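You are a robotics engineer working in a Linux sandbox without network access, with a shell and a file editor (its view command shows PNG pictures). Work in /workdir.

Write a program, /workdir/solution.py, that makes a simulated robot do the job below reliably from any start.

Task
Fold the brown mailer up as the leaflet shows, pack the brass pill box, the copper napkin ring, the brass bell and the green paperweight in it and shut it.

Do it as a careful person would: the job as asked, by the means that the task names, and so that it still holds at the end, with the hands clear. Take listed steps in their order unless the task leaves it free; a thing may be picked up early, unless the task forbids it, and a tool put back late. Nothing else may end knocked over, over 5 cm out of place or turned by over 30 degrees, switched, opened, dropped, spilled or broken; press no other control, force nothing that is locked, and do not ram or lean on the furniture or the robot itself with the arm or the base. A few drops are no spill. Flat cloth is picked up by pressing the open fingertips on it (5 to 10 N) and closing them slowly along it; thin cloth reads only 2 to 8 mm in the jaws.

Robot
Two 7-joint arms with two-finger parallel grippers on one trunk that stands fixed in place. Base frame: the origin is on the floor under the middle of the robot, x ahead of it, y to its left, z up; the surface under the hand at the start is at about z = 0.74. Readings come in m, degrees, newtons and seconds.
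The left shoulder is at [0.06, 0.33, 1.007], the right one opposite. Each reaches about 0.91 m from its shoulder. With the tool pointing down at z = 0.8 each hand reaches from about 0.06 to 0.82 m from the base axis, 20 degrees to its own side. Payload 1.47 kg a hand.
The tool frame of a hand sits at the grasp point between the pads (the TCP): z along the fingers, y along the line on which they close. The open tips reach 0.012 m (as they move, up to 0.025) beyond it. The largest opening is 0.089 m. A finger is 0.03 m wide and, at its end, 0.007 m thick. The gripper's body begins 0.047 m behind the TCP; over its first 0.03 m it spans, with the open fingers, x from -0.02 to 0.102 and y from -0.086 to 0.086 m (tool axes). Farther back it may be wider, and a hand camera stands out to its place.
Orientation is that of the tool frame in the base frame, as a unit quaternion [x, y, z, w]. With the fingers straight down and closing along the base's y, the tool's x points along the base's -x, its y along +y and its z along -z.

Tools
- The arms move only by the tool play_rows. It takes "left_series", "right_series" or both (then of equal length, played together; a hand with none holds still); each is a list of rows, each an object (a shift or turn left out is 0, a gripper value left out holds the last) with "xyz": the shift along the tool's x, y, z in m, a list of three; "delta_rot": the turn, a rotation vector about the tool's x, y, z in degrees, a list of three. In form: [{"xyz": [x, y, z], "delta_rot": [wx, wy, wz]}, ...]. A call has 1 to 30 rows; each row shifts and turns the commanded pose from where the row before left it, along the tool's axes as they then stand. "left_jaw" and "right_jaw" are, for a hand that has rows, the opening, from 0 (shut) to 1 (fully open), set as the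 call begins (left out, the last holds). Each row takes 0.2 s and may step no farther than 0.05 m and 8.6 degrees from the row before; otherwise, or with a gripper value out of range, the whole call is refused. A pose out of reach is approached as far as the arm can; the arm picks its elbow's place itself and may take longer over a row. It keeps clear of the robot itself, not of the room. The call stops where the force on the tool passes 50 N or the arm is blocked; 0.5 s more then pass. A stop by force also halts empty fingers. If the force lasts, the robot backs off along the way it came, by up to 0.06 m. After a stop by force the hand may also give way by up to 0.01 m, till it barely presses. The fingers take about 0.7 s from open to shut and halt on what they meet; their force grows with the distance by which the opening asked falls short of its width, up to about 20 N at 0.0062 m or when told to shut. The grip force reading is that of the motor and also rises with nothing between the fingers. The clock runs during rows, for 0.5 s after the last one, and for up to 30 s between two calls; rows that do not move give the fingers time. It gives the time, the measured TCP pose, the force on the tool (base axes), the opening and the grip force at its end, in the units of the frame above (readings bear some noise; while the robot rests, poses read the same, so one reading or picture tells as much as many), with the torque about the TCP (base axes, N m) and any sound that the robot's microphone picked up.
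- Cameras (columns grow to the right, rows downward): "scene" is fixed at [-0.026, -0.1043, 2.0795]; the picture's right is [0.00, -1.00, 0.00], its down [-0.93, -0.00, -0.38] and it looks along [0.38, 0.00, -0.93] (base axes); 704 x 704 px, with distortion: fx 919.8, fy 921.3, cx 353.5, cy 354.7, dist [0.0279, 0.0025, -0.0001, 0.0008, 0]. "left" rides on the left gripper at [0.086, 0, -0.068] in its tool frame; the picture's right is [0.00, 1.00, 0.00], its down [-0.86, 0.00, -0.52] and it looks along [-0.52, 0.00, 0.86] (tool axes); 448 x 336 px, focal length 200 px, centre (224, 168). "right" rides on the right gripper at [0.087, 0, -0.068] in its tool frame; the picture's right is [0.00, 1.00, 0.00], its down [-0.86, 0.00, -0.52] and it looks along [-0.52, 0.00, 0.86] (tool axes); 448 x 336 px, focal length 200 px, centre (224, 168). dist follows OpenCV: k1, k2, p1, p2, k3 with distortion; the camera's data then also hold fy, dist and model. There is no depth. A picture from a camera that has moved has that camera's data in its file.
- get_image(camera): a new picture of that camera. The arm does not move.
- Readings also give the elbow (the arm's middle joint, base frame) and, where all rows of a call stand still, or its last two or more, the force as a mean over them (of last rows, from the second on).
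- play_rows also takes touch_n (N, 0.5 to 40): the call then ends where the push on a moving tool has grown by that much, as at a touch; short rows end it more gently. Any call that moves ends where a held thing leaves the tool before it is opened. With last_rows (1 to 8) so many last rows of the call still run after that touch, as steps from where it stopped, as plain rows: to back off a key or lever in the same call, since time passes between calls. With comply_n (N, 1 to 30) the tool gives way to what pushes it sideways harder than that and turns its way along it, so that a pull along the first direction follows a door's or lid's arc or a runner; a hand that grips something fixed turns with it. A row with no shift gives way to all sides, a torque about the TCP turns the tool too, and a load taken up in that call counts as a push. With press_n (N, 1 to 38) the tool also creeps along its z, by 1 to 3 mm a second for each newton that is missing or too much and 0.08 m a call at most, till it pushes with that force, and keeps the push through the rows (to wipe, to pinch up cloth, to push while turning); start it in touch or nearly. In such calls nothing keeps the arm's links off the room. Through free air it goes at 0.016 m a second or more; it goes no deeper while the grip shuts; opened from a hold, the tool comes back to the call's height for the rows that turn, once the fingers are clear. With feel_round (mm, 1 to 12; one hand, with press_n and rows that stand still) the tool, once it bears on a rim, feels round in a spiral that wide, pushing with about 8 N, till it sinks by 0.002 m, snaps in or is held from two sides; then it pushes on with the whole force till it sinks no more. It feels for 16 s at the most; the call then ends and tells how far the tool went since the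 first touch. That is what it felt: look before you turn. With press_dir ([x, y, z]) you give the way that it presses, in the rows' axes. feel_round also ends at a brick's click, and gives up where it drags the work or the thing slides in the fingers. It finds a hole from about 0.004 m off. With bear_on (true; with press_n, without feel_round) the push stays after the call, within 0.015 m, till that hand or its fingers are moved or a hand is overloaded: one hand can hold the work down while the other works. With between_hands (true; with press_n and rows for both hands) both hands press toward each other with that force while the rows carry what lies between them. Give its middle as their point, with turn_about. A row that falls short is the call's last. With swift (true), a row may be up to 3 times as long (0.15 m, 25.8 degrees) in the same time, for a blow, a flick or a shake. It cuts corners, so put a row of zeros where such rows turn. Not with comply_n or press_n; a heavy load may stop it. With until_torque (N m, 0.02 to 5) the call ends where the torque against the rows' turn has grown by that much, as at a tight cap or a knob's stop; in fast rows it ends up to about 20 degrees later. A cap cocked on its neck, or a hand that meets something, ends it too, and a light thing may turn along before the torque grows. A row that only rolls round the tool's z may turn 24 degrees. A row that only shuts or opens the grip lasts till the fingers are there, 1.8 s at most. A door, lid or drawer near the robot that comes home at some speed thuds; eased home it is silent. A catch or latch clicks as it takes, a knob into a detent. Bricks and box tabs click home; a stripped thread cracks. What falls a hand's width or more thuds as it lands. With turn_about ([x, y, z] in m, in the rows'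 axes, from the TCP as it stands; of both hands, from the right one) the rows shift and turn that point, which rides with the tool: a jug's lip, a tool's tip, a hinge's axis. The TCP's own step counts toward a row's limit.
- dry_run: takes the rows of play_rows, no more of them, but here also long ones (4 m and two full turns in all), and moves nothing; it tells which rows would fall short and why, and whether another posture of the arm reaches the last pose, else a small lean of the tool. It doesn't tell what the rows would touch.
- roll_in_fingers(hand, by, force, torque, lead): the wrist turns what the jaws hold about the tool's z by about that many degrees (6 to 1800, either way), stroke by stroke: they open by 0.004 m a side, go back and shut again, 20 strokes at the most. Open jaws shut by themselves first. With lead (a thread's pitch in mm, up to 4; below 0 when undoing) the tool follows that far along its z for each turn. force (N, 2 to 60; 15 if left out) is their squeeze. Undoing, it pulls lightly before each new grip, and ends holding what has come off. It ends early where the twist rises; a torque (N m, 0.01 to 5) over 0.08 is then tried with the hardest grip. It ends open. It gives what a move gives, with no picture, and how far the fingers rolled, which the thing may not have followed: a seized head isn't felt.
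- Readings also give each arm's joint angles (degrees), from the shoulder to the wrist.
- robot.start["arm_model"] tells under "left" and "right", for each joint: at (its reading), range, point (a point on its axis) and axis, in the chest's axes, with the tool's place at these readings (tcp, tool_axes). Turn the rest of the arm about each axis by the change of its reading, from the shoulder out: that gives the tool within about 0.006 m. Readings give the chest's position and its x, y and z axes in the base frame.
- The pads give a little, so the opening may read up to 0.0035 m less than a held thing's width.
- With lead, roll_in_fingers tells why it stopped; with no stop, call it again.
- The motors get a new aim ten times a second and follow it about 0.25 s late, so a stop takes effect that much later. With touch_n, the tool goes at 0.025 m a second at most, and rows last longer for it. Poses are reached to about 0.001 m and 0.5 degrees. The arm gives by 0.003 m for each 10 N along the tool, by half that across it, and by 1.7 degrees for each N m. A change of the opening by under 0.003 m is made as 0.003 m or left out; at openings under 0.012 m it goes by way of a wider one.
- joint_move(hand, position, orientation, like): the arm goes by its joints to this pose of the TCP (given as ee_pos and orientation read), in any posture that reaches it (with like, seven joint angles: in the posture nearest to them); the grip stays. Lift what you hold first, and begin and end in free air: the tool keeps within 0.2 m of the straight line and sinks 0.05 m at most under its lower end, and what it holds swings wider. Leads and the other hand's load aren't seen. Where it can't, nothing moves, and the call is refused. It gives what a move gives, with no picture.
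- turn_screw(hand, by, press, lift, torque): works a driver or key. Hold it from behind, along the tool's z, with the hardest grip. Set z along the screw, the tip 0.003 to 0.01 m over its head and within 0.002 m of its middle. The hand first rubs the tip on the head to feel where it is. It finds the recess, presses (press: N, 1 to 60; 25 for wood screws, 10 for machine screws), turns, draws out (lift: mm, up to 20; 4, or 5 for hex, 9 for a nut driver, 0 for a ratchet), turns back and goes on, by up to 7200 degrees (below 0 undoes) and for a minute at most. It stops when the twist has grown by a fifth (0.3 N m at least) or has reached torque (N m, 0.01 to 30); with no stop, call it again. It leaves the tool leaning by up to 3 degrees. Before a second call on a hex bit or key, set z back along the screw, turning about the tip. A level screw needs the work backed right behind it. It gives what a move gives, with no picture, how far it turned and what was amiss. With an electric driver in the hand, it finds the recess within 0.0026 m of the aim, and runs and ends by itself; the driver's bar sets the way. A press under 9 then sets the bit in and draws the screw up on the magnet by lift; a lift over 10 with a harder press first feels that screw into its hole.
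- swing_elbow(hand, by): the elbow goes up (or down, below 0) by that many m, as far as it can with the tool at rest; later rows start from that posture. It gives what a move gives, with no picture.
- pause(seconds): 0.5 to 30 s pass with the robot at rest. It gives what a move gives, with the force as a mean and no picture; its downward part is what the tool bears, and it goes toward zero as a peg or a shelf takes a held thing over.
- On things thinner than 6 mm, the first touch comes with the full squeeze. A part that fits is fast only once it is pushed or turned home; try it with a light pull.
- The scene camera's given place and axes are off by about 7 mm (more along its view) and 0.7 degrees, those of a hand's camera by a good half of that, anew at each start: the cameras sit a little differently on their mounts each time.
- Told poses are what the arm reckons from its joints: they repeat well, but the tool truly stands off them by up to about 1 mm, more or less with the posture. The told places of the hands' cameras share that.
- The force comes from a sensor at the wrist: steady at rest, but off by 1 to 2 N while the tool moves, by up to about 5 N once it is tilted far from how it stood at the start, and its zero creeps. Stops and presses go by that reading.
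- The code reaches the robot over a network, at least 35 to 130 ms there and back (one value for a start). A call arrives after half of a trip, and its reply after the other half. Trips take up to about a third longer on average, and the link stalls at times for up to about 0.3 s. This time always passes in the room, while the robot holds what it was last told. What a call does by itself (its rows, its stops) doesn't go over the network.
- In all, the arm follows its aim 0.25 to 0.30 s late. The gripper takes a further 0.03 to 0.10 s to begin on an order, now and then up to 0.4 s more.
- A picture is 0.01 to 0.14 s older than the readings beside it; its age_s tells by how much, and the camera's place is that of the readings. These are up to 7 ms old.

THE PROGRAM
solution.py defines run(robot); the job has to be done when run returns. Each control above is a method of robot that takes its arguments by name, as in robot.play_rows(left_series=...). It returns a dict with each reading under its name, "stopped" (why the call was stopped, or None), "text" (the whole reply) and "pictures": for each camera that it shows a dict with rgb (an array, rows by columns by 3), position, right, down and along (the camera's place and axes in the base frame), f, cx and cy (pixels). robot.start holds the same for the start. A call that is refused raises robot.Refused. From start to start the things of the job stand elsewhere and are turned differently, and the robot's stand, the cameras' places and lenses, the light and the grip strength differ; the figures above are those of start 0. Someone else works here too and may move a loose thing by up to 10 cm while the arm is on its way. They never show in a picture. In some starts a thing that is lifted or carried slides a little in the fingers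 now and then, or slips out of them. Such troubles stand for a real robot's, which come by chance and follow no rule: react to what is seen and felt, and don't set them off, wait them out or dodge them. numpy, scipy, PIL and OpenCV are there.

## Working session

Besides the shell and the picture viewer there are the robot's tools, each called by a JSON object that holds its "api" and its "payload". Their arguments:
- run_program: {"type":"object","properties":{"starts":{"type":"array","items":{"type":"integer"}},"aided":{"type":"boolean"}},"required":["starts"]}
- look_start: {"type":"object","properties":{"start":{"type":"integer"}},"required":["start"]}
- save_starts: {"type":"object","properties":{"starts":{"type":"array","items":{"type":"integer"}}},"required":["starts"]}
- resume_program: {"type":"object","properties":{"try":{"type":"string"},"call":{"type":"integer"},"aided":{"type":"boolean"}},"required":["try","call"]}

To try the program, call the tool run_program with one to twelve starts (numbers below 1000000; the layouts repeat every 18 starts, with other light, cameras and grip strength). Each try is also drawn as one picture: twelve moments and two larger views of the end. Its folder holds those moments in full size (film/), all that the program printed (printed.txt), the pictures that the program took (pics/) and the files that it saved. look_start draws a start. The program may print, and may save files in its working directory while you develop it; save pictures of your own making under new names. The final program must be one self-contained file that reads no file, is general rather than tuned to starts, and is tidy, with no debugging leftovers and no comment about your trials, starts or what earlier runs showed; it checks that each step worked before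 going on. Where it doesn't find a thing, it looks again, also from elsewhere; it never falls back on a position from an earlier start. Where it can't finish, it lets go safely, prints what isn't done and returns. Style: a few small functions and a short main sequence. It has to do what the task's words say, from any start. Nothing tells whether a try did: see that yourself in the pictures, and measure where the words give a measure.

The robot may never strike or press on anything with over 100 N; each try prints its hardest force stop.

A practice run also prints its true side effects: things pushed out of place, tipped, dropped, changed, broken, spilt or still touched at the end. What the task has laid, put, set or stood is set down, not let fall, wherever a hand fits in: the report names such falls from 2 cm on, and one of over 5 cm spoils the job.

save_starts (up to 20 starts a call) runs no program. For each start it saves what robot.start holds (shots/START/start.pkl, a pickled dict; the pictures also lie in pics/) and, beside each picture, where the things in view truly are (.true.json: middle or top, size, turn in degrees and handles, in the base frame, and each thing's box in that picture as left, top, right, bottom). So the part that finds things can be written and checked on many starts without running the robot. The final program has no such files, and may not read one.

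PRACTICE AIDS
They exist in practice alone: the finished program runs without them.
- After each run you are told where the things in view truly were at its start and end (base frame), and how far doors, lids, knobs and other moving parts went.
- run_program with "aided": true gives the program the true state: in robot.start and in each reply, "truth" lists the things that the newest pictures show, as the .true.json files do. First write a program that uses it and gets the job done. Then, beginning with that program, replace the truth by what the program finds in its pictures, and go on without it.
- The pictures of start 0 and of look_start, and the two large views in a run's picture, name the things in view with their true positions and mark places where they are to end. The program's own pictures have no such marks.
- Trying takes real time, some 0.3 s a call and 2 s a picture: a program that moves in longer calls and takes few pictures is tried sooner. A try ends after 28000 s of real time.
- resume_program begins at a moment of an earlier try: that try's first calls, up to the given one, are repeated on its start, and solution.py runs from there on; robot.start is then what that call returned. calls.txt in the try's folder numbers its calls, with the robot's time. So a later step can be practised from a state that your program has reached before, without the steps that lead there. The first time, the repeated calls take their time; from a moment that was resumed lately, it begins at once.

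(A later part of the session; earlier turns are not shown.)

```bash
cd /workdir; for s in 1 16; do grep "^==\|SEE\|PEEK" runs/081_start$s/log.txt | sed -n '/^== 8/,$p' | grep -o "^== [0-9]*\|[lr]wt=[0-9/]*" | tr '\n' ' '; echo; echo; done; dev/L 081_start1 8 | grep "press_tabs" | sed 's/L \[[^|]*|//' | head -12 | cut -c1-120; dev/L 081_start4 2 | head -42 | cut -c1-175 | sed 's/J\[[^]]*\]//g'
```

```text
== 8 rwt=75 rwt=90/80 == 9 rwt=90/80 == 10 rwt=91/80 == 11 lwt=100 rwt=80 lwt=90/86 rwt=91/80 == 12 lwt=91/86 rwt=93/80 == 13 lwt=92/86 rwt=94/80 == 14 lwt=92/86 rwt=95/80 == 15 lwt=93/86 rwt=96/80 == 16 lwt=93/86 rwt=96/80 == 17 lwt=93/86 rwt=96/80 == 18 lwt=93/86 rwt=96/80 == 19 lwt=86 rwt=80 lwt=86 rwt=80 lwt=86 rwt=80 lwt=86 rwt=80 lwt=94/86 rwt=96/80 

== 8 rwt=71 rwt=90/87 == 9 rwt=90/87 == 10 rwt=90/87 == 11 lwt=100 rwt=87 lwt=91/84 rwt=91/87 == 12 lwt=91/84 rwt=92/87 == 13 lwt=92/84 rwt=92/87 == 14 lwt=92/84 rwt=93/87 == 15 lwt=92/84 rwt=93/87 == 16 lwt=93/84 rwt=93/87 == 17 lwt=93/84 rwt=94/87 == 18 lwt=92/84 rwt=93/87 == 19 lwt=84 rwt=87 lwt=84 rwt=87 lwt=84 rwt=87 lwt=84 rwt=87 lwt=93/84 rwt=94/87 

  237 press_tabs  R [89.9 24.9 26. ] F[0.2 0. 2.8] op9.6/15 J[-60 132 82 14 156]   
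  238 press_tabs  R [90.2 25.2 25.5] F[0.9 -7.4 20.7] op9.6/16 J[-59 131 83 13 155]   
  239 press_tabs  R [90.3 25.2 25.4] F[0. -0.3 15.2] op9.6/16 J[-59 131 83 12 155]   
  240 press_tabs  R [90.3 25.3 25.2] F[0.4 -2.8 20.8] op9.6/16 J[-59 131 84 12 154]   
  241 press_tabs  R [90.2 25.4 23.1] F[1.2 -1.1 25. ] op9.6/17 J[-58 131 86 11 153]  click, click 
  242 press_tabs  R [90.2 25.5 22.6] F[-0.4 -0.1 24.1] op9.6/16 J[-58 131 86 11 152]   
  243 press_tabs  R [90.1 25.5 22. ] F[0.5 0.6 24.5] op9.6/16 J[-57 131 86 11 152]   
  244 press_tabs  R [90. 25.6 21.1] F[-0.5 -0.2 24.4] op9.6/16 J[-57 131 87 11 152]   
  245 press_tabs  R [90.1 25.6 20.4] F[-0.7 -0.1 24.4] op9.6/16 J[-57 131 87 11 152]   
  246 press_tabs  R [89.6 25.8 23.6] F[1.4 0. -0.4] op9.6/16 J[-58 131 84 11 154]   
  247 press_tabs  R [90.1 25.2 23.4] F[1.2 0.8 -0.4] op23.6/0 J[-57 131 86 10 152]   
  301 press_tabs  L [90.3 25.1 25.8] F[-0.8 -2.1 4.8] op9.6/10 J[-65 130 84 21 160]   
== 2 square the blank up call 85 t 122.6
  86 square_up  L [27.7 116.6 3.2] F[2. 2.8 7.1] op0.0/22  | R [28.6 -87.1 3.5] F[-1.9 -0.6 5.9] op0.0/22    
  87 square_up  L [-71.6 102.6 3.1] F[3. 2.9 7.8] op0.0/22  | R [-83.9 -41.7 3.6] F[2.3 -2.6 6.7] op0.0/22    
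  88 square_up  L [-71.3 102.7 100.5] F[0.2 -0.3 0. ] op0.0/23  | R [-85.4 -40.4 100. ] F[-0. -0.1 -0.1] op0.0/23    
  SEE [482.6 -18.9 740. ] -10.4 err [0.4 1.2] 0.6 tilt 0 q1533/1616 
  94 square_up  L [69.9 93.6 3. ] F[2.6 0.7 6.9] op0.0/22  | R [71.4 -62.6 3.6] F[-1.5 -1.3 5.8] op0.0/22    
  95 square_up  L [-14.7 115.2 3.2] F[4.5 2.1 8.2] op0.0/22  | R [-60.5 -82.9 3.5] F[3.1 -2.5 8. ] op0.0/22    
  96 square_up  L [-14. 114.9 99.5] F[0.5 -0.5 -0.6] op0.0/22  | R [-62.3 -82.7 99.3] F[-0.1 -0.1 0.1] op0.0/23    
  SEE [484.4 -19.6 740. ] -38.5 err [0.  0.6] 0.5 tilt 0 q1574/1670 
  102 square_up  L [98.9 50.9 3.2] F[3.3 -0.3 6.8] op0.0/22  | R [99.7 -19.8 3.5] F[-0.9 -1.6 5.8] op0.0/22    
  103 square_up  L [44.1 107.5 3.3] F[4.3 -1.6 8.1] op0.0/22  | R [-17.6 -102.2 3.6] F[3.3 1.5 6.4] op0.0/22    
  104 square_up  L [44.3 107.1 99.1] F[0.3 -0.4 -0.6] op0.0/23  | R [-19.3 -103.2 99.5] F[-0. 0.2 0.3] op0.0/23    
  SEE [476.7 -15.3 740. ] -67.6 err [-0.8  0. ] 0.4 tilt 0 q1541/1673 
  110 square_up  L [104.6 27.3 3.2] F[1.9 -2.2 6.1] op0.0/22  | R [104.8 3.8 3.5] F[-0.2 -0.2 5.6] op0.0/22    
  111 square_up  L [103.6 56.3 3.3] F[1.9 -4. 6.8] op0.0/22  | R [62.5 -71.2 3.4] F[2.4 2.5 6.2] op0.0/22    
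  112 square_up  L [104.2 57.6 100.4] F[0.4 -0.5 0. ] op0.0/20  | R [61.8 -73.8 100. ] F[-0.3 0. 0.1] op0.0/22    
  SEE [479.3  -6.8 740. ] -72.7 err [-0.2  0.3] 0.3 tilt 0 q1564/1693 
  118 square_up  L [105.2 25.3 3.2] F[2.1 -1.3 5.4] op0.0/22  | R [105.2 6.1 3.4] F[1.2 -3.5 7.5] op0.0/22    
  119 square_up  L [103.7 36.2 3.3] F[2.4 -3.7 7.4] op0.0/22  | R [80. -65.2 3.4] F[1.7 3.1 6.3] op0.0/22    
  120 square_up  L [105.2 36.4 99.6] F[-0.3 -0.3 0.1] op0.0/23  | R [79.7 -67.2 99.7] F[-0.3 0.2 -0.1] op0.0/19    
  SEE [481.6  -5.  740. ] -73.5 err [0.2 0.6] 0.5 tilt 0 q1550/1686 
  126 square_up  L [104.9 24.7 3.3] F[2.2 -2.4 6.7] op0.0/22  | R [104.9 7.2 3.7] F[0.6 -2.3 6.6] op0.0/22    
  127 square_up  L [103.9 30.6 3.3] F[2.4 -3.6 6.7] op0.0/22  | R [82.5 -66.4 3.4] F[1. 3.5 6.4] op0.0/22    
  128 square_up  L [104.2 30.9 99.9] F[-0. -0.3 -0.1] op0.0/22  | R [82. -69. 99.6] F[-0.3 -0. 0.4] op0.0/19    
  SEE [482.4  -3.8 740. ] -74.2 err [-0.1  0.5] -0.2 tilt 0 q1560/1695 
  134 square_up  L [105. 24.5 3.2] F[2.5 -1.8 6.3] op0.0/22  | R [104.4 7.6 3.4] F[0.1 -2.8 6.5] op0.0/22    
  135 square_up  L [103.8 27.5 3.2] F[3.1 -3. 6.7] op0.0/22  | R [84.6 -65.3 3.7] F[1.7 3.5 6.2] op0.0/22    
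  136 square_up  L [104.6 27.4 99.3] F[0.4 -0.8 0.1] op0.0/22  | R [84.9 -68. 100.5] F[-0.6 0.2 0.2] op0.0/23    
  SEE [482.7  -4.2 740. ] -74.4 err [ 0.2 -0.4] 0.6 tilt 0 q1518/1648 
  142 square_up  L [104.8 24.3 3.2] F[1.3 -1.1 5.4] op0.0/22  | R [105.4 7.4 3.7] F[0.6 -3.3 7.4] op0.0/22    
  143 square_up  L [104.3 27. 3.4] F[3. -2.9 7.1] op0.0/22  | R [84.9 -65.1 3.7] F[0.9 3.4 6.5] op0.0/19    
  144 square_up  L [105.5 26.3 99. ] F[0. -0.1 0. ] op0.0/23  | R [84.4 -68. 99.8] F[-0.6 -0. 0.2] op0.0/19    
  SEE [482.1  -3.7 740. ] -74.9 err [-0.2  0.1] 0.1 tilt 0 q1532/1670 
  150 square_up  L [105.1 24.3 3.3] F[1.8 -2. 5.7] op0.0/21  | R [105.5 7.9 3.4] F[1.2 -1.8 6.9] op0.0/22    
  151 square_up  L [104.2 26.1 3.2] F[2.2 -2.8 6.4] op0.0/22  | R [86.5 -63.3 3.5] F[0.8 3.3 6.3] op0.0/22    
  152 square_up  L [104.9 25.7 100.5] F[0.1 0.1 -0.2] op0.0/20  | R [85.9 -65.3 100.2] F[-0.2 0.1 0.3] op0.0/22    
  SEE [482.3  -3.7 740. ] -75.2 err [-0.2  0.4] -0.2 tilt 0 q1541/1673 
  158 square_up  L [104.9 23.5 3.2] F[2. -2.4 6.4] op0.0/22  | R [104.9 7.4 3.5] F[0.4 -2.8 7. ] op0.0/22    
  159 square_up  L [104.5 25.3 3.3] F[2.5 -3.2 6.8] op0.0/22  | R [87. -63.2 3.5] F[1.3 2.8 5.9] op0.0/22    
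  160 square_up  L [104.7 24.4 99.9] F[-0.1 -0.2 -0.4] op0.0/23  | R [86.2 -65.4 100.6] F[-0.3 -0. 0.4] op0.0/22    
  SEE [482.5  -3.6 740. ] -75.2 err [-0.3  0.5] -0.2 tilt 0 q1552/1696 
  166 square_up  L [105.3 23.5 3.1] F[1.8 -2.5 6.7] op0.0/22  | R [105.2 7.9 3.7] F[1.4 -2.5 6.5] op0.0/22    
```

```bash
cd /workdir; dev/L 081_start9 4 | sed -n '11,26p' | cut -c1-190; dev/L 081_start16 1 | grep -B8 -A3 "TROUBLE" | cut -c1-140; grep "llw" runs/081_start4/log.txt | grep -o "^  [A-Z]*\|llw=[-0-9/]*" | tr '\n' ' '; python3 -c "
import json
for s in (1,4,9,16): print(json.load(open(f'/workdir/runs/081_start{s}/states.json'))[2]['bench'])"
```

```text
  115 let_go  L [103.1 188.7 28.2] F[-1.3 0.6 -0.3] op18.0/0 J[-7 74 51 73 155]   
  116 let_go  L [149.3 202.5 79.2] F[-1.6 0.3 0. ] op18.0/0 J[-9 69 48 81 157]   
  117 let_go  L [148.6 201.7 181.4] F[-1.5 0.1 -0.2] op18.0/0 J[-9 64 47 90 164]   
  118 let_go  R [80.5 -47. 27. ] F[-1.2 -0.8 1.8] op0.0/0 J[-13 151 112 50 -4]   
  119 let_go  R [80.4 -47. 26.5] F[-1. -0.6 0.8] op13.9/0 J[-13 151 112 50 -4]   
  120 let_go  R [136.6 -61.5 65.6] F[-0.6 -0.5 -0.1] op13.9/0 J[-18 159 96 50 3]   
  121 let_go  R [137.3 -60.9 185.5] F[-0.7 -0.2 -0.2] op13.9/0 J[-14 161 72 46 35]   
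  SEE [463.6 -13.4 740. ] -90.8 err [-0.6 -0.5] 0.2 tilt 0 q1644/1729 llw=28/
  147 raise_walls jm L [176.7 190.8 106.7] F[-2.1 0.1 0.1] op88.8/0 J[-10 74 48 81 157]   
  148 raise_walls  L [107.2 188.2 28.7] F[-1.5 0.2 -0.5] op43.9/0 J[-7 74 51 72 156]   
  149 raise_walls  L [101.3 188.7 27.4] F[-2.9 0. 3.1] op4.1/26 J[-7 74 52 72 156]   
  150 raise_walls  L [101.2 188.7 27.5] F[-2.9 0. 3.5] op4.1/25 J[-7 74 52 72 156]   
  151 raise_walls jm R [89.9 -47.4 126.5] F[-0.8 -0.2 0. ] op88.8/0 J[-16 154 92 45 17]   
  152 pin  R [77.7 -44.6 15.9] F[-3.3 -5.9 31.6] op0.0/22 J[-14 150 111 46 -4]   
  153 pin  R [77.9 -45.2 16.1] F[-4.4 -3.5 27.3] op0.0/22 J[-14 150 110 46 -4]   
  154 pin  R [77.8 -45.4 16. ] F[-2.3 -1.2 27.3] op0.0/23 J[-14 150 110 46 -5]   
  56 pick jm L [85. 402.6 221.9] F[0.3 -0.2 -0.3] op49.9/0 J[-10 130 -3 65 -87]   
  57 sight  L [-73.7 402.7 161.5] F[0.3 -0.1 -0.1] op88.8/0 J[-13 104 5 59 -143]   
  59 pick  L [-8.5 372. 54.9] F[-0.1 0.3 -0.3] op75.9/0 J[-13 132 -15 27 -119]   
  61 pick  L [-7.7 373. 14.8] F[-0.2 0.3 -0.1] op75.9/0 J[-16 133 -14 20 -119]   
  62 pick  L [-7.7 373.1 15. ] F[-0. 0.5 -0.3] op75.9/0 J[-16 133 -14 20 -119]   
  63 pick  L [-9.1 373.7 8.7] F[-0.1 0.2 -0.1] op44.4/22 J[-16 133 -14 20 -119]   
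  64 pick  L [-9.2 373.7 48.6] F[-0.2 0.4 -0.8] op44.4/22 J[-15 133 -14 26 -120]   
  65 clear_space  L [-54.3 422.3 47.5] F[-0.2 -0.3 -0.5] op37.3/1 J[-16 126 -10 28 -123]   
  TROUBLE a ware slipped out of the fingers
  PEEK [629.1 -71.  740. ] 13.9 err [ 0.1 -0.1] -0.1 tilt 0 
  69 let_go  L [-54.3 422.1 47.5] F[-0.2 0.5 -0.4] op35.7/0 J[-16 126 -10 28 -123] stopped in row 1 (left hand): the held thing left the too
  70 let_go  L [-54.1 422.1 49.8] F[-0.1 0.3 -0.6] op35.7/0 J[-16 126 -10 29 -123]   
  SEE llw=26/   PEEK llw=8   PEEK llw=37   SEE llw=22/22   SEE llw=23/22   SEE llw=23/22   SEE llw=23/22   PEEK llw=22   SEE llw=20/22   SEE llw=18/18   SEE llw=-2/-4   SEE llw=-3/-4   PEEK llw=-4   SEE llw=-3/-4   SEE llw=-2/-4   SEE llw=-2/-4   SEE llw=-3/-4   SEE llw=-3/-4   SEE llw=87/88   SEE llw=87/88   SEE llw=90/88   PEEK llw=88   PEEK llw=88   PEEK llw=88   PEEK llw=89   SEE llw=90/89 [438.0, 0.0, 740.0]
[450.0, 0.0, 740.0]
[450.0, 0.0, 740.0]
[514.0, 16.0, 740.0]
```

```bash
cd /workdir; wc -l src/*.py dev/debug.py; cat src/a_motion.py
```

```text
  251 src/a_motion.py
  166 src/b_vision.py
  151 src/c_cell.py
  198 src/d_fold.py
  102 src/e_pack.py
   91 src/z_main.py
   77 dev/debug.py
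 1036 total
"""Fold the mailer, pack the four wares in it and shut it.

Lengths are in mm, angles in degrees and forces in N.  The mailer's frame has its origin on the
table under the middle of its floor, u to the right, v toward the lid and w up.  A hand's places
are given in that frame, mirrored for the left hand, so that +u is always the hand's own side.
"""
import re
from collections import namedtuple
from contextlib import suppress
from functools import partial

import cv2
import numpy as np
from scipy import ndimage
from scipy.optimize import least_squares
from scipy.spatial.transform import Rotation

OUT, BACK, UP = np.eye(3)
IN, FRONT = -OUT, -BACK
WIDEST = 88.8
Pose = namedtuple("Pose", "p R")


class Trouble(Exception):
    """A step did not go as it should."""


def sin(angle):
    return np.sin(np.radians(angle))


def cos(angle):
    return np.cos(np.radians(angle))


def heading(vector):
    return np.degrees(np.arctan2(vector[1], vector[0]))


def wrap(angle):
    return (angle + 180) % 360 - 180


def norm(vector):
    return np.linalg.norm(vector, axis=-1)


def turn(rotvec):
    return cv2.Rodrigues(np.radians(np.asarray(rotvec, float)))[0]


def turn_between(a, b):
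    return Rotation.from_matrix(a.T @ b).as_rotvec(degrees=True)


def lean(out=0, back=0):
    """Direction from the fingertips to the wrist of a hand that leans outward and backward."""
    return np.array([sin(out) / cos(out), sin(back) / cos(back), 1])


def tool_axes(axis, camera):
    z = -axis / norm(axis)
    y = np.cross(z, camera) / norm(np.cross(z, camera))
    return np.column_stack([np.cross(y, z), y, z])


def tip_length(opening):
    """How far the fingertips reach beyond the TCP; they swing on links of 55 mm."""
    return np.sqrt(55 ** 2 - (opening / 2 - 9) ** 2) - 30


def raised(pose, height):
    return Pose(pose.p + height * UP, pose.R)


# ---------------------------------------------------------------------------------------- motion

class Hand:
    """One arm, with the pose that it was last sent to."""

    def __init__(self, cell, name):
        self.cell, self.name = cell, name
        self.side = 1 if name == "right" else -1
        self.mirror = np.array([self.side, 1, 1])
        self.shoulder = np.array([60, -330 * self.side, 0])
        self.mount = np.zeros(7)
        self.aim, self.asked, self.loaded = self.measured(), WIDEST, False

    def measured(self):
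        reply = self.cell.reply
        return Pose(np.array(reply[self.name + "_ee_pos"]) * 1000,
                    Rotation.from_quat(reply[self.name + "_orientation"]).as_matrix())

    def force(self):
        return np.array(self.cell.reply[self.name + "_ft_force"])

    def opening(self):
        return self.cell.reply[self.name + "_opening"] * 1000

    def at(self, u, v, w, axis=UP, camera=OUT, opening=0, pad=None, corner=0):
        """The pose that puts the fingertips, or the tip of the pad on the side `pad`, at (u, v, w)."""
        origin, axes = self.cell.mailer.frame()
        axes = axes * self.mirror
        R = tool_axes(axes @ axis, axes @ camera)
        across = 0 if pad is None else np.sign(R[:, 1] @ axes @ pad) * opening / 2
        return Pose(origin + axes @ (u, v, w) - R @ (corner, across, tip_length(opening)), R)

    def over(self, place, roll, tilt=0, opening=0):
        """The pose with the fingertips at a place in the base frame, leaning toward the camera.

        At roll 0 the camera is on the side away from the shoulder; at 90 it is on the outer side.
        """
        camera = turn((heading(place - self.shoulder) - self.side * roll) * UP)[:, 0]
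        R = tool_axes(cos(tilt) * UP + sin(tilt) * camera, camera)
        return Pose(place - tip_length(opening) * R[:, 2], R)

    def tilt_and_roll(self, pose):
        pivot = np.cross(pose.R[:, 2], UP)
        tilt = pivot / max(norm(pivot), 1e-9) * np.degrees(np.arccos(np.clip(-pose.R[2, 2], -1, 1)))
        camera = turn(-tilt) @ pose.R[:, 0]
        return np.r_[tilt, self.side * wrap(heading(pose.p - self.shoulder) - heading(camera))]

    def swing(self, goal, start=None):
        """A way to the goal on which the wrist does not roll past the end of its range."""
        a, b = (np.r_[pose.p, self.tilt_and_roll(pose)] for pose in (start or self.aim, goal))
        count = int(max(norm((b - a)[:3]) / 35, (norm((b - a)[3:]) + norm((b - a)[:2]) / 10) / 7)) + 2
        return [Pose(x[:3], turn(x[3:6]) @ self.over(x[:3], x[6]).R) for x in np.linspace(a, b, count)[1:]]

    def posture(self, pose):
        """Joint angles that reach the pose with the elbow up and the wrist bent the usual way."""
        model = {key: np.array(value) for key, value in self.cell.reply["arm_model"][self.name].items()}
        goal = pose.p / 1000 - self.cell.reply["chest position"]

        def miss(angles):
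            p, R = model["tcp"], model["tool_axes"].T
            for point, axis, change in reversed(list(zip(model["point"], model["axis"], angles - model["at"]))):
                joint = turn(axis * change)
                p, R = point + joint @ (p - point), joint @ R
            return np.r_[3 * (p - goal), (R - pose.R).ravel(), (angles[2] + 12) / 3000]

        low, high = model["range"].T + [[6], [-6]]
        low[5] = 10
        tries = [least_squares(miss, [30, 10, -12, 120, 0, 60, roll], bounds=(low, high)) for roll in (-120, 0, 120)]
        return min(tries, key=lambda result: result.cost).x

    def jump(self, pose):
        """Go to a pose in free air by the joints."""
        stopped = self.cell.call("joint_move", hand=self.name, position=list(pose.p / 1000),
                                 orientation=list(Rotation.from_matrix(pose.R).as_quat()),
                                 like=list(self.posture(pose)))["stopped"]
        self.aim = self.measured() if stopped else pose
        if stopped:
            raise Trouble(stopped)

    def move(self, *poses, **options):
        return self.cell.move({self: poses}, **options)

    def shift(self, offset, **options):
        return self.move(Pose(self.aim.p + offset, self.aim.R), **options)

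    def jaw(self, opening):
        self.move(*[self.aim] * 3, jaw=opening)

    def pinch(self, what):
        """Shut the fingers on one thickness of card."""
        self.jaw(0)
        if not 1.5 < self.opening() < 7:
            raise Trouble(f"the {what} is not between the fingers")

    def look(self):
        return View(self, self.cell.call("get_image", camera=self.name)["pictures"][self.name])

    def bear(self, *forces):
        """Push down with each of these forces in turn, easing off what pushes sideways."""
        for force in forces:
            self.shift(np.clip((self.force() - force * UP) * 0.34, -6, 6))


def rows_through(starts, paths, step):
    """Cut the hands' paths, which have equally many poses, into rows that run side by side."""
    rows = []
    for goals in zip(*paths):
        turns = [turn_between(a.R, b.R) for a, b in zip(starts, goals)]
        far = max(norm(b.p - a.p) for a, b in zip(starts, goals))
        count = int(max(far / step, norm(turns).max() / 8.2) - 1e-6) + 1
        rows += [[Pose(a.p + (b.p - a.p) * t, a.R @ turn(by * t)) for a, b, by in zip(starts, goals, turns)]
                 for t in np.arange(1, count + 1) / count]
        starts = goals
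    return rows


class Arms:
    """The robot and its newest readings."""

    def __init__(self, robot):
        self.robot, self.reply, self.heard = robot, dict(robot.start), ""
        self.hands = self.left, self.right = Hand(self, "left"), Hand(self, "right")

    def call(self, control, **arguments):
        try:
            reply = getattr(self.robot, control)(**arguments)
        except self.robot.Refused as refusal:
            raise Trouble(str(refusal)) from None
        self.reply.update(reply)
        self.heard += str(reply.get("heard") or "")
        return reply

    def other(self, hand):
        return self.right if hand is self.left else self.left

    def both(self, path, **options):
        return self.move({hand: path(hand) for hand in self.hands}, **options)

    def move(self, paths, step=40, jaw=None, touch=None):
        """Move the hands through their poses; True if a touch that was asked for ended the move."""
        hands = list(paths)
        rows = rows_through([hand.aim for hand in hands], paths.values(), step)
        extra = {} if touch is None else {"touch_n": touch}
        for hand in hands if jaw is not None else ():
            hand.asked, extra[hand.name + "_jaw"] = jaw, min(jaw / WIDEST, 1)
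        while rows:
            reply = self.play(hands, rows[:30], extra)
            stopped = reply["stopped"] or ""
            for hand in hands:
                if hand.loaded and ("left the tool" in stopped or hand.opening() < hand.asked + 2):
                    hand.loaded = False
                    raise Trouble("a ware slipped out of the fingers")
            if "as was asked" in stopped:
                return True
            if "left the tool" in stopped:
                rest = rows[min(int(re.search(r"\d+|$", stopped)[0] or 30), len(rows)) - 1:]
                rows = rows_through([hand.aim for hand in hands], zip(*rest), 45)
            elif stopped:
                raise Trouble(stopped)
            elif any(norm(hand.aim.p - goal.p) > 6 for hand, goal in zip(hands, rows[:30][-1])):
                raise Trouble("a pose is out of reach")
            else:
                rows = rows_through([hand.aim for hand in hands], zip(*rows[30:]), 45)
        return False

    def play(self, hands, rows, extra):
        series = {}
        for hand, poses in zip(hands, zip(*rows)):
            series[hand.name + "_series"] = [
                {"xyz": list(a.R.T @ (b.p - a.p) / 1000), "delta_rot": list(turn_between(a.R, b.R))}
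                for a, b in zip((hand.aim, *poses), poses)]
        reply = self.call("play_rows", **series, **extra)
        for hand, goal in zip(hands, rows[-1]):
            short = "out of reach" in reply["text"] and norm(hand.measured().p - goal.p) > 3
            hand.aim = hand.measured() if reply["stopped"] or short else goal
        return reply
```

```bash
cd /workdir; cat src/b_vision.py
```

```text
# ---------------------------------------------------------------------------------------- vision

def both_halves(*points):
    return [*points, *[(-u, v) for u, v in points[::-1]]]


def blank_panels():
    """For each panel: its parent, the way it points from its crease, the crease's place, its outline."""
    panels = {"floor": (None, BACK, 0, both_halves((93.2, -59), (93.2, 59))),
              "front": ("floor", FRONT, 59, both_halves((90, -59), (90, -116.5))),
              "back": ("floor", BACK, 59, both_halves((90, 59), (90, 117))),
              "lid": ("back", BACK, 117, both_halves((81.5, 117), (81.5, 231.6))),
              "tuck": ("lid", BACK, 231.6, both_halves((77, 231.6), (77, 266), (71, 277), (59, 282.7)))}
    flaps = {"front ear": ("front", 90, [(90, -61), (144.7, -62), (144.7, -99.5), (119.5, -113), (90, -114.5)]),
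             "back ear": ("back", 90, [(90, 61), (144.7, 62), (144.7, 99.5), (119.5, 113), (90, 114.5)]),
             "wing": ("lid", 81.5, [(81.5, 118), (98, 124.5), (113, 139), (130.6, 167), (130.6, 208), (81.5, 225)]),
             "wall": ("floor", 93.2, [(93.2, -60.5), (151.2, -60.5), (151.2, 60.5), (93.2, 60.5)]),
             "top": ("{} wall", 151.2, [(151.2, -56), (158.2, -56), (158.2, 56), (151.2, 56)]),
             "inner": ("{} top", 158.2, [(158.2, -56), (214.7, -53.3), (214.7, 53.3), (158.2, 56)])}
    for side, sign in (("left", -1), ("right", 1)):
        for name, (parent, crease, outline) in flaps.items():
            panels[f"{side} {name}"] = (parent.format(side), sign * OUT, crease, np.multiply(outline, (sign, 1)))
    return panels


PANELS = blank_panels()
CARD = 3
SLABS = [np.c_[np.tile(np.resize(panel[3], (8, 2)), (2, 1)), np.repeat((0, CARD), 8)] for panel in PANELS.values()]


class Mailer:
    """Where the mailer stands and how far each of its creases is folded."""

    def __init__(self, x, y, z, yaw, *folds):
        self.origin, self.yaw = np.array([x, y, z], float), yaw
        self.folds = dict(zip(PANELS, folds or np.zeros(len(PANELS))))

    def numbers(self):
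        return np.r_[self.origin, self.yaw, list(self.folds.values())]

    def folded(self, folds):
        return Mailer(*self.origin, self.yaw, *{**self.folds, **folds}.values())

    def frame(self):
        return self.origin, turn(self.yaw * UP)

    def slabs(self):
        """The corners of all panels in the base frame."""
        poses = {None: Pose(*self.frame())}
        for name, (parent, way, crease, _) in PANELS.items():
            (p, R), hinge = poses[parent], crease * way + CARD / 2 * UP
            folded = R @ turn(self.folds[name] * np.array([way[1], -way[0], 0]))
            poses[name] = Pose(p + (R - folded) @ hinge, folded)
        return np.array([poses[name].p + slab @ poses[name].R.T for name, slab in zip(PANELS, SLABS)])


class View:
    """A hand camera's picture, sorted into warm card and cool table, and the border between them."""

    def __init__(self, hand, picture):
        self.hand, self.place = hand, np.array(picture["position"]) * 1000
        self.axes = np.column_stack([picture[axis] for axis in ("right", "down", "along")])
        self.focus, self.centre = picture["f"], (picture["cx"] - 0.5, picture["cy"] - 0.5)
        red, _, blue = cv2.split(cv2.GaussianBlur(np.float32(picture["rgb"]), (0, 0), 0.7))
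        warmth = (red - blue) / (red + blue + 20)
        self.card = ndimage.binary_opening(warmth > 0.07, np.ones((4, 4)))
        usual = np.median(np.r_[(blue - red)[warmth < -0.1], 40])
        self.table = ndimage.binary_opening((warmth < -0.05) & (blue - red > 0.27 * usual), np.ones((3, 3)))
        self.border = self.find_border(red - blue)

    def find_border(self, shade):
        level = shade - (ndimage.maximum_filter(shade, 5) + ndimage.minimum_filter(shade, 5)) / 2
        slope = np.dstack(np.gradient(shade))
        on = ndimage.maximum_filter(self.card, 5) & ndimage.maximum_filter(self.table, 5)
        on &= abs(level) < norm(slope) / 2
        return (np.argwhere(on) - slope[on] * (level[on] / norm(slope[on]) ** 2)[:, None])[:, ::-1]

    def project(self, points):
        shift, tilt, zoom = np.split(self.hand.mount, (3, 6))
        seen = ((points - self.place) @ self.axes - shift) @ turn(tilt)
        return seen[..., :2] / np.maximum(seen[..., 2:], 10) * (1 + zoom) * self.focus + self.centre

    def read(self, layer, points):
        """The values of a layer of the picture at these points; 0 for those out of view."""
        column, row = np.moveaxis(np.rint(self.project(points)).astype(int) + 1, -1, 0)
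        return np.pad(layer, 1)[row.clip(0, layer.shape[0] + 1), column.clip(0, layer.shape[1] + 1)]

    def outside(self, slabs, pixels):
        """How far each pixel lies outside the outline of the slabs."""
        corners = self.project(slabs)
        edges = np.diff(corners[:, :9], axis=1)
        axes = np.hstack([edges[:, :2], edges[..., ::-1] * (1, -1)])
        axes /= norm(axes)[..., None]
        spans, along = axes @ corners.swapaxes(1, 2), axes @ pixels.T
        low, high = spans.min(2, keepdims=True), spans.max(2, keepdims=True)
        return np.maximum(along - high, low - along).max(1).min(0)


def search(mailer, views, shift, spin):
    """The place, within this shift and spin, at which the mailer covers most card and least table."""
    slabs = mailer.slabs() - mailer.origin
    points = np.unique((0.8 * slabs[:, :8] + 0.2 * slabs.mean(1, keepdims=True)).reshape(-1, 3), axis=0)
    shifts = np.mgrid[-shift:shift + 1:10, -shift:shift + 1:10, :1].reshape(3, -1).T + mailer.origin
    spins = np.arange(-spin, spin + 1, 6)
    scores = [sum(view.read(1 * view.card - view.table, shifts[:, None] + points @ turn(by * UP).T).sum(1)
                  for view in views) for by in spins]
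    best_spin, best_shift = np.unravel_index(np.argmax(scores), np.shape(scores))
    return Mailer(*shifts[best_shift], mailer.yaw + spins[best_spin], *mailer.folds.values())


def fit(mailer, views, hands=()):
    """Match the mailer's outline to the borders seen; the mounts of these hands' cameras are found too."""
    guess = np.r_[mailer.numbers(), np.zeros(7 * len(hands))]
    scale = np.r_[30, 30, 0, 10, [8 * (fold != 0) for fold in mailer.folds.values()], [3, 3, 3, 0.3, 0.3, 0.3, 0.006] * len(hands)]
    steps = np.diag(scale)[scale > 0]

    def unpack(x):
        numbers, *mounts = np.split(guess + x @ steps, 4 + len(PANELS) + 7 * np.arange(len(hands)))
        for hand, mount in zip(hands, mounts):
            hand.mount = mount
        return Mailer(*numbers)

    def gaps(x):
        slabs = unpack(x).slabs()
        return np.concatenate([view.outside(slabs, view.border[::3]) for view in views])

    x, free = np.zeros(len(steps)), np.eye(len(steps))
    for reach in (10, 10, 8, 6, 5, 4, 3, 2, 2, 1, 1, 1):
        gap = gaps(x)
        slopes = np.array([gaps(x + nudge) - gap for nudge in free / 100]) * 100
        weighted = slopes / (1 + (gap / reach) ** 2) ** 2 / reach
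        x -= np.linalg.solve(weighted @ slopes.T + free, weighted @ gap + x)
    return unpack(x)


def support(mailer, views, reach=1.2):
    """How many pixels of border lie on the mailer's outline."""
    return sum(np.sum(abs(view.outside(mailer.slabs(), view.border)) < reach) for view in views)


GRID = np.moveaxis(np.mgrid[150:1000:2, -650:650:2, :1], 0, -1)[:, :, 0]


def opened(mask, width):
    """The mask on the grid without the parts that are narrower than the width."""
    disc = cv2.getStructuringElement(cv2.MORPH_ELLIPSE, (width // 2 | 1,) * 2)
    return cv2.morphologyEx(np.uint8(mask), cv2.MORPH_OPEN, disc)


def bare(view, mailer, height=0):
    """The places of the grid at which nothing but the table or the mailer is seen."""
    layer = np.uint8(view.table)
    for corners in view.project(mailer.slabs()):
        cv2.fillConvexPoly(layer, cv2.convexHull(np.int32(corners.round())), 1)
    return opened(1 - view.read(layer, GRID + (mailer.origin[2] + height) * UP), 6) == 0


def wares_in(view, mailer):
    """Where round things of a ware's size stand on the table."""
    gaps = ndimage.label(bare(view, mailer, 11))[0]
    solid = (gaps == 0) | (np.bincount(gaps.ravel())[gaps] < 300)
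    _, blobs, sizes, _ = cv2.connectedComponentsWithStats(opened(solid, 26))
    return [GRID[blobs == blob].mean(0) + mailer.origin[2] * UP
            for blob, size in enumerate(sizes) if size[4] > 220 and max(size[2:4]) < 40]
```

```bash
cd /workdir; cat src/c_cell.py
```

```text
class Cell(Arms):
    """The robot with what it knows of the table, the mailer and the wares."""

    def __init__(self, robot):
        super().__init__(robot)
        self.mailer = Mailer(500, 0, 740, -90)
        self.wares, self.slots = [], [(u, v) for u in (-31, 31) for v in (-20, 27.5)]
        self.clearance = self.bench = None

    def look_from(self, x, y, z, roll):
        """A view from each hand, at mirrored places."""
        self.both(lambda hand: [hand.aim], jaw=WIDEST)
        for hand in self.hands:
            hand.jump(hand.over(np.array([x, -y * hand.side, self.mailer.origin[2] + z]), roll))
        return [hand.look() for hand in self.hands]

    def look_around(self):
        stations = (420, 210, 270, -135), (460, 260, 280, -70), (480, 200, 270, 15), (450, 230, 260, 105)
        return [view for station in stations for view in self.look_from(*station)]

    def locate(self, *guesses):
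        """Stand back and find the mailer anew, from the guess that fits best; look all round if none fits."""
        views = self.look_from(self.mailer.origin[0] - 60, 190, 210, 110)
        for shift, spin in (40, 18), (160, 90):
            fits = [fit(search(guess, views[-2:], shift, spin), views) for guess in guesses]
            best = max(fits, key=lambda mailer: support(mailer, views))
            self.quality = support(best, views), support(best, views, 12)
            if support(best, views) > max(150, 0.6 * support(best, views, 12)):
                self.mailer = best
                return
            views = self.look_around()
        raise Trouble("the mailer is not to be made out")

    def list_wares(self, views):
        sightings = [(norm(ware - view.place), ware) for view in views for ware in wares_in(view, self.mailer)]
        self.wares = []
        for _, ware in sorted(sightings, key=lambda sighting: sighting[0]):
            if all(norm(ware - known) > 35 for known in self.wares):
                self.wares.append(ware)
        if len(self.wares) != len(self.slots):
            raise Trouble(f"{len(self.wares)} wares are in sight instead of {len(self.slots)}")


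# ----------------------------------------------------------------------------------- making room

def survey(cell):
    """Find the blank, the wares, the free table and a place on it to work at."""
    views = cell.look_around()
    cell.mailer = fit(search(cell.mailer, views[-2:], 200, 180), views, cell.hands)
    table = opened(~np.any([bare(view, cell.mailer) for view in views], axis=0), 80) == 0
    cell.clearance = 2 * ndimage.distance_transform_edt(table)
    blank = np.zeros((321, 321), np.float32)
    for *_, outline in PANELS.values():
        cv2.fillConvexPoly(blank, np.int32(np.clip(outline, (-300, -80), 300) / 2 + 160), 1)
    cost = cv2.filter2D(np.float32(cell.clearance < 16), -1, blank) + norm(GRID - (450, 0, 0))
    cell.bench = GRID.reshape(-1, 3)[cost.argmin()] + cell.mailer.origin[2] * UP
    cell.list_wares(views)


def sight(hand, place):
    """Look straight down at a place and return where the nearest ware stands."""
    outward = (place - hand.shoulder) * (1, 1, 0)
    above = hand.over(place + 150 * UP - outward * max(0, 1 - 735 / norm(outward)), -135 if norm(outward) < 620 else -40)
    hand.move(*hand.swing(Pose(above.p - 70 * above.R[:, 0], above.R)), jaw=WIDEST)
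    near = [ware for ware in wares_in(hand.look(), hand.cell.mailer) if norm(ware - place) < 130]
    if not near:
        raise Trouble("a ware is not where it was")
    return min(near, key=lambda ware: norm(ware - place))


def pick(hand, place):
    """Lift the ware that stands at about this place; returns the height at which it is gripped.

    Drums are taken by their sides, the bell by its knob, and what has fallen over as it lies.
    """
    grips = [(8, 35.5, 39, 48), (26, 0, 7, 15)]
    hand.jump(hand.over(np.array([450, -300 * hand.side, place[2] + 220]), -90))
    for _ in range(5):
        expected, place = place, sight(hand, place)
        if norm(place - expected) > 15:
            continue
        tilt = np.interp(norm((place - hand.shoulder)[:2]), (700, 790), (13, 35))
        grip = hand.over(place + 15 * (sin(tilt) - sin(13)) * UP, -135, tilt, 42)
        hand.move(*hand.swing(raised(grip, 100)), raised(grip, 48), jaw=76)
        still_there = any(norm(ware - place) < 12 for ware in wares_in(hand.look(), hand.cell.mailer))
        if still_there and not hand.move(raised(grip, 8), touch=6):
            for height, squeeze, least, most in grips:
                hand.move(raised(grip, height))
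                hand.jaw(squeeze)
                if least < hand.opening() < most:
                    hand.loaded = True
                    hand.shift(40 * UP)
                    return height
                hand.jaw(60)
            grips = [*grips[:2], (7, 0, 7, 50)]
        hand.move(raised(grip, 70), jaw=76, step=15)
    raise Trouble("a ware could not be picked up")


def put(hand, pose):
    """Set the held ware down and let go of it."""
    hand.move(raised(pose, 25))
    hand.move(raised(pose, -3), touch=3)
    hand.loaded = False
    hand.jaw(max(hand.opening() + 7, 30))
    hand.move(raised(pose, 50))


def clear_space(cell):
    """Set aside the wares that stand where the blank or the hands will pass."""
    def distance(places):
        return np.minimum(norm(places - cell.bench), norm(places - cell.mailer.origin))

    places = GRID + cell.bench[2] * UP
    safe = (cell.clearance > 60) & (distance(places) > 340) & (abs(places[..., 1]) > 350)
    for index, ware in enumerate(cell.wares):
        if distance(ware) < 318 or abs(ware[1]) < 280:
            hand = cell.left if ware[1] > 0 else cell.right
            handy = abs(norm((places - hand.shoulder)[..., :2]) - 460) < 150
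            spots = places[safe & handy & (norm(places[:, :, None] - np.delete(cell.wares, index, 0)) > 100).all(2)]
            spot = spots[norm(spots - ware).argmin()]
            down = hand.over(spot + pick(hand, ware) * UP, -135, 13, 42)
            hand.move(*hand.swing(raised(down, 40)))
            put(hand, down)
            hand.move(raised(down, 150))
            cell.wares[index] = spot


def square_up(cell):
    """Slide the blank to the working place with a fingertip of each hand, its lid away from the robot."""
    for _ in range(12):
        origin, axes = cell.mailer.frame()
        middle = origin + 15 * axes[:, 1]
        shift, spin = cell.bench + (15, 0, 0) - middle, wrap(-90 - cell.mailer.yaw)
        if norm(shift) < 20 and abs(spin) < 7:
            return
        spin = np.clip(spin, -45, 45) * (norm(shift) < 100)

        def tip(hand, part, height):
            outward = np.array([0, -hand.side, 0])
            R = tool_axes(UP, outward)
            place = middle + 1.15 * part * shift + turn(1.4 * (part - 0.5) * spin * UP) @ outward * 106
            return Pose(place + height * UP - tip_length(0) * R[:, 2], R)

        cell.both(lambda hand: [tip(hand, 0, height) for height in (60, 20, 8, 4, 0.5)], jaw=0)
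        cell.both(lambda hand: [tip(hand, part, 0.5) for part in np.linspace(0.1, 1, 10)], step=12)
        cell.both(lambda hand: [tip(hand, 1, height) for height in (6, 100)])
        cell.locate(Mailer(*(origin + shift), cell.mailer.yaw + spin))
    raise Trouble("the blank does not slide to the working place")
```

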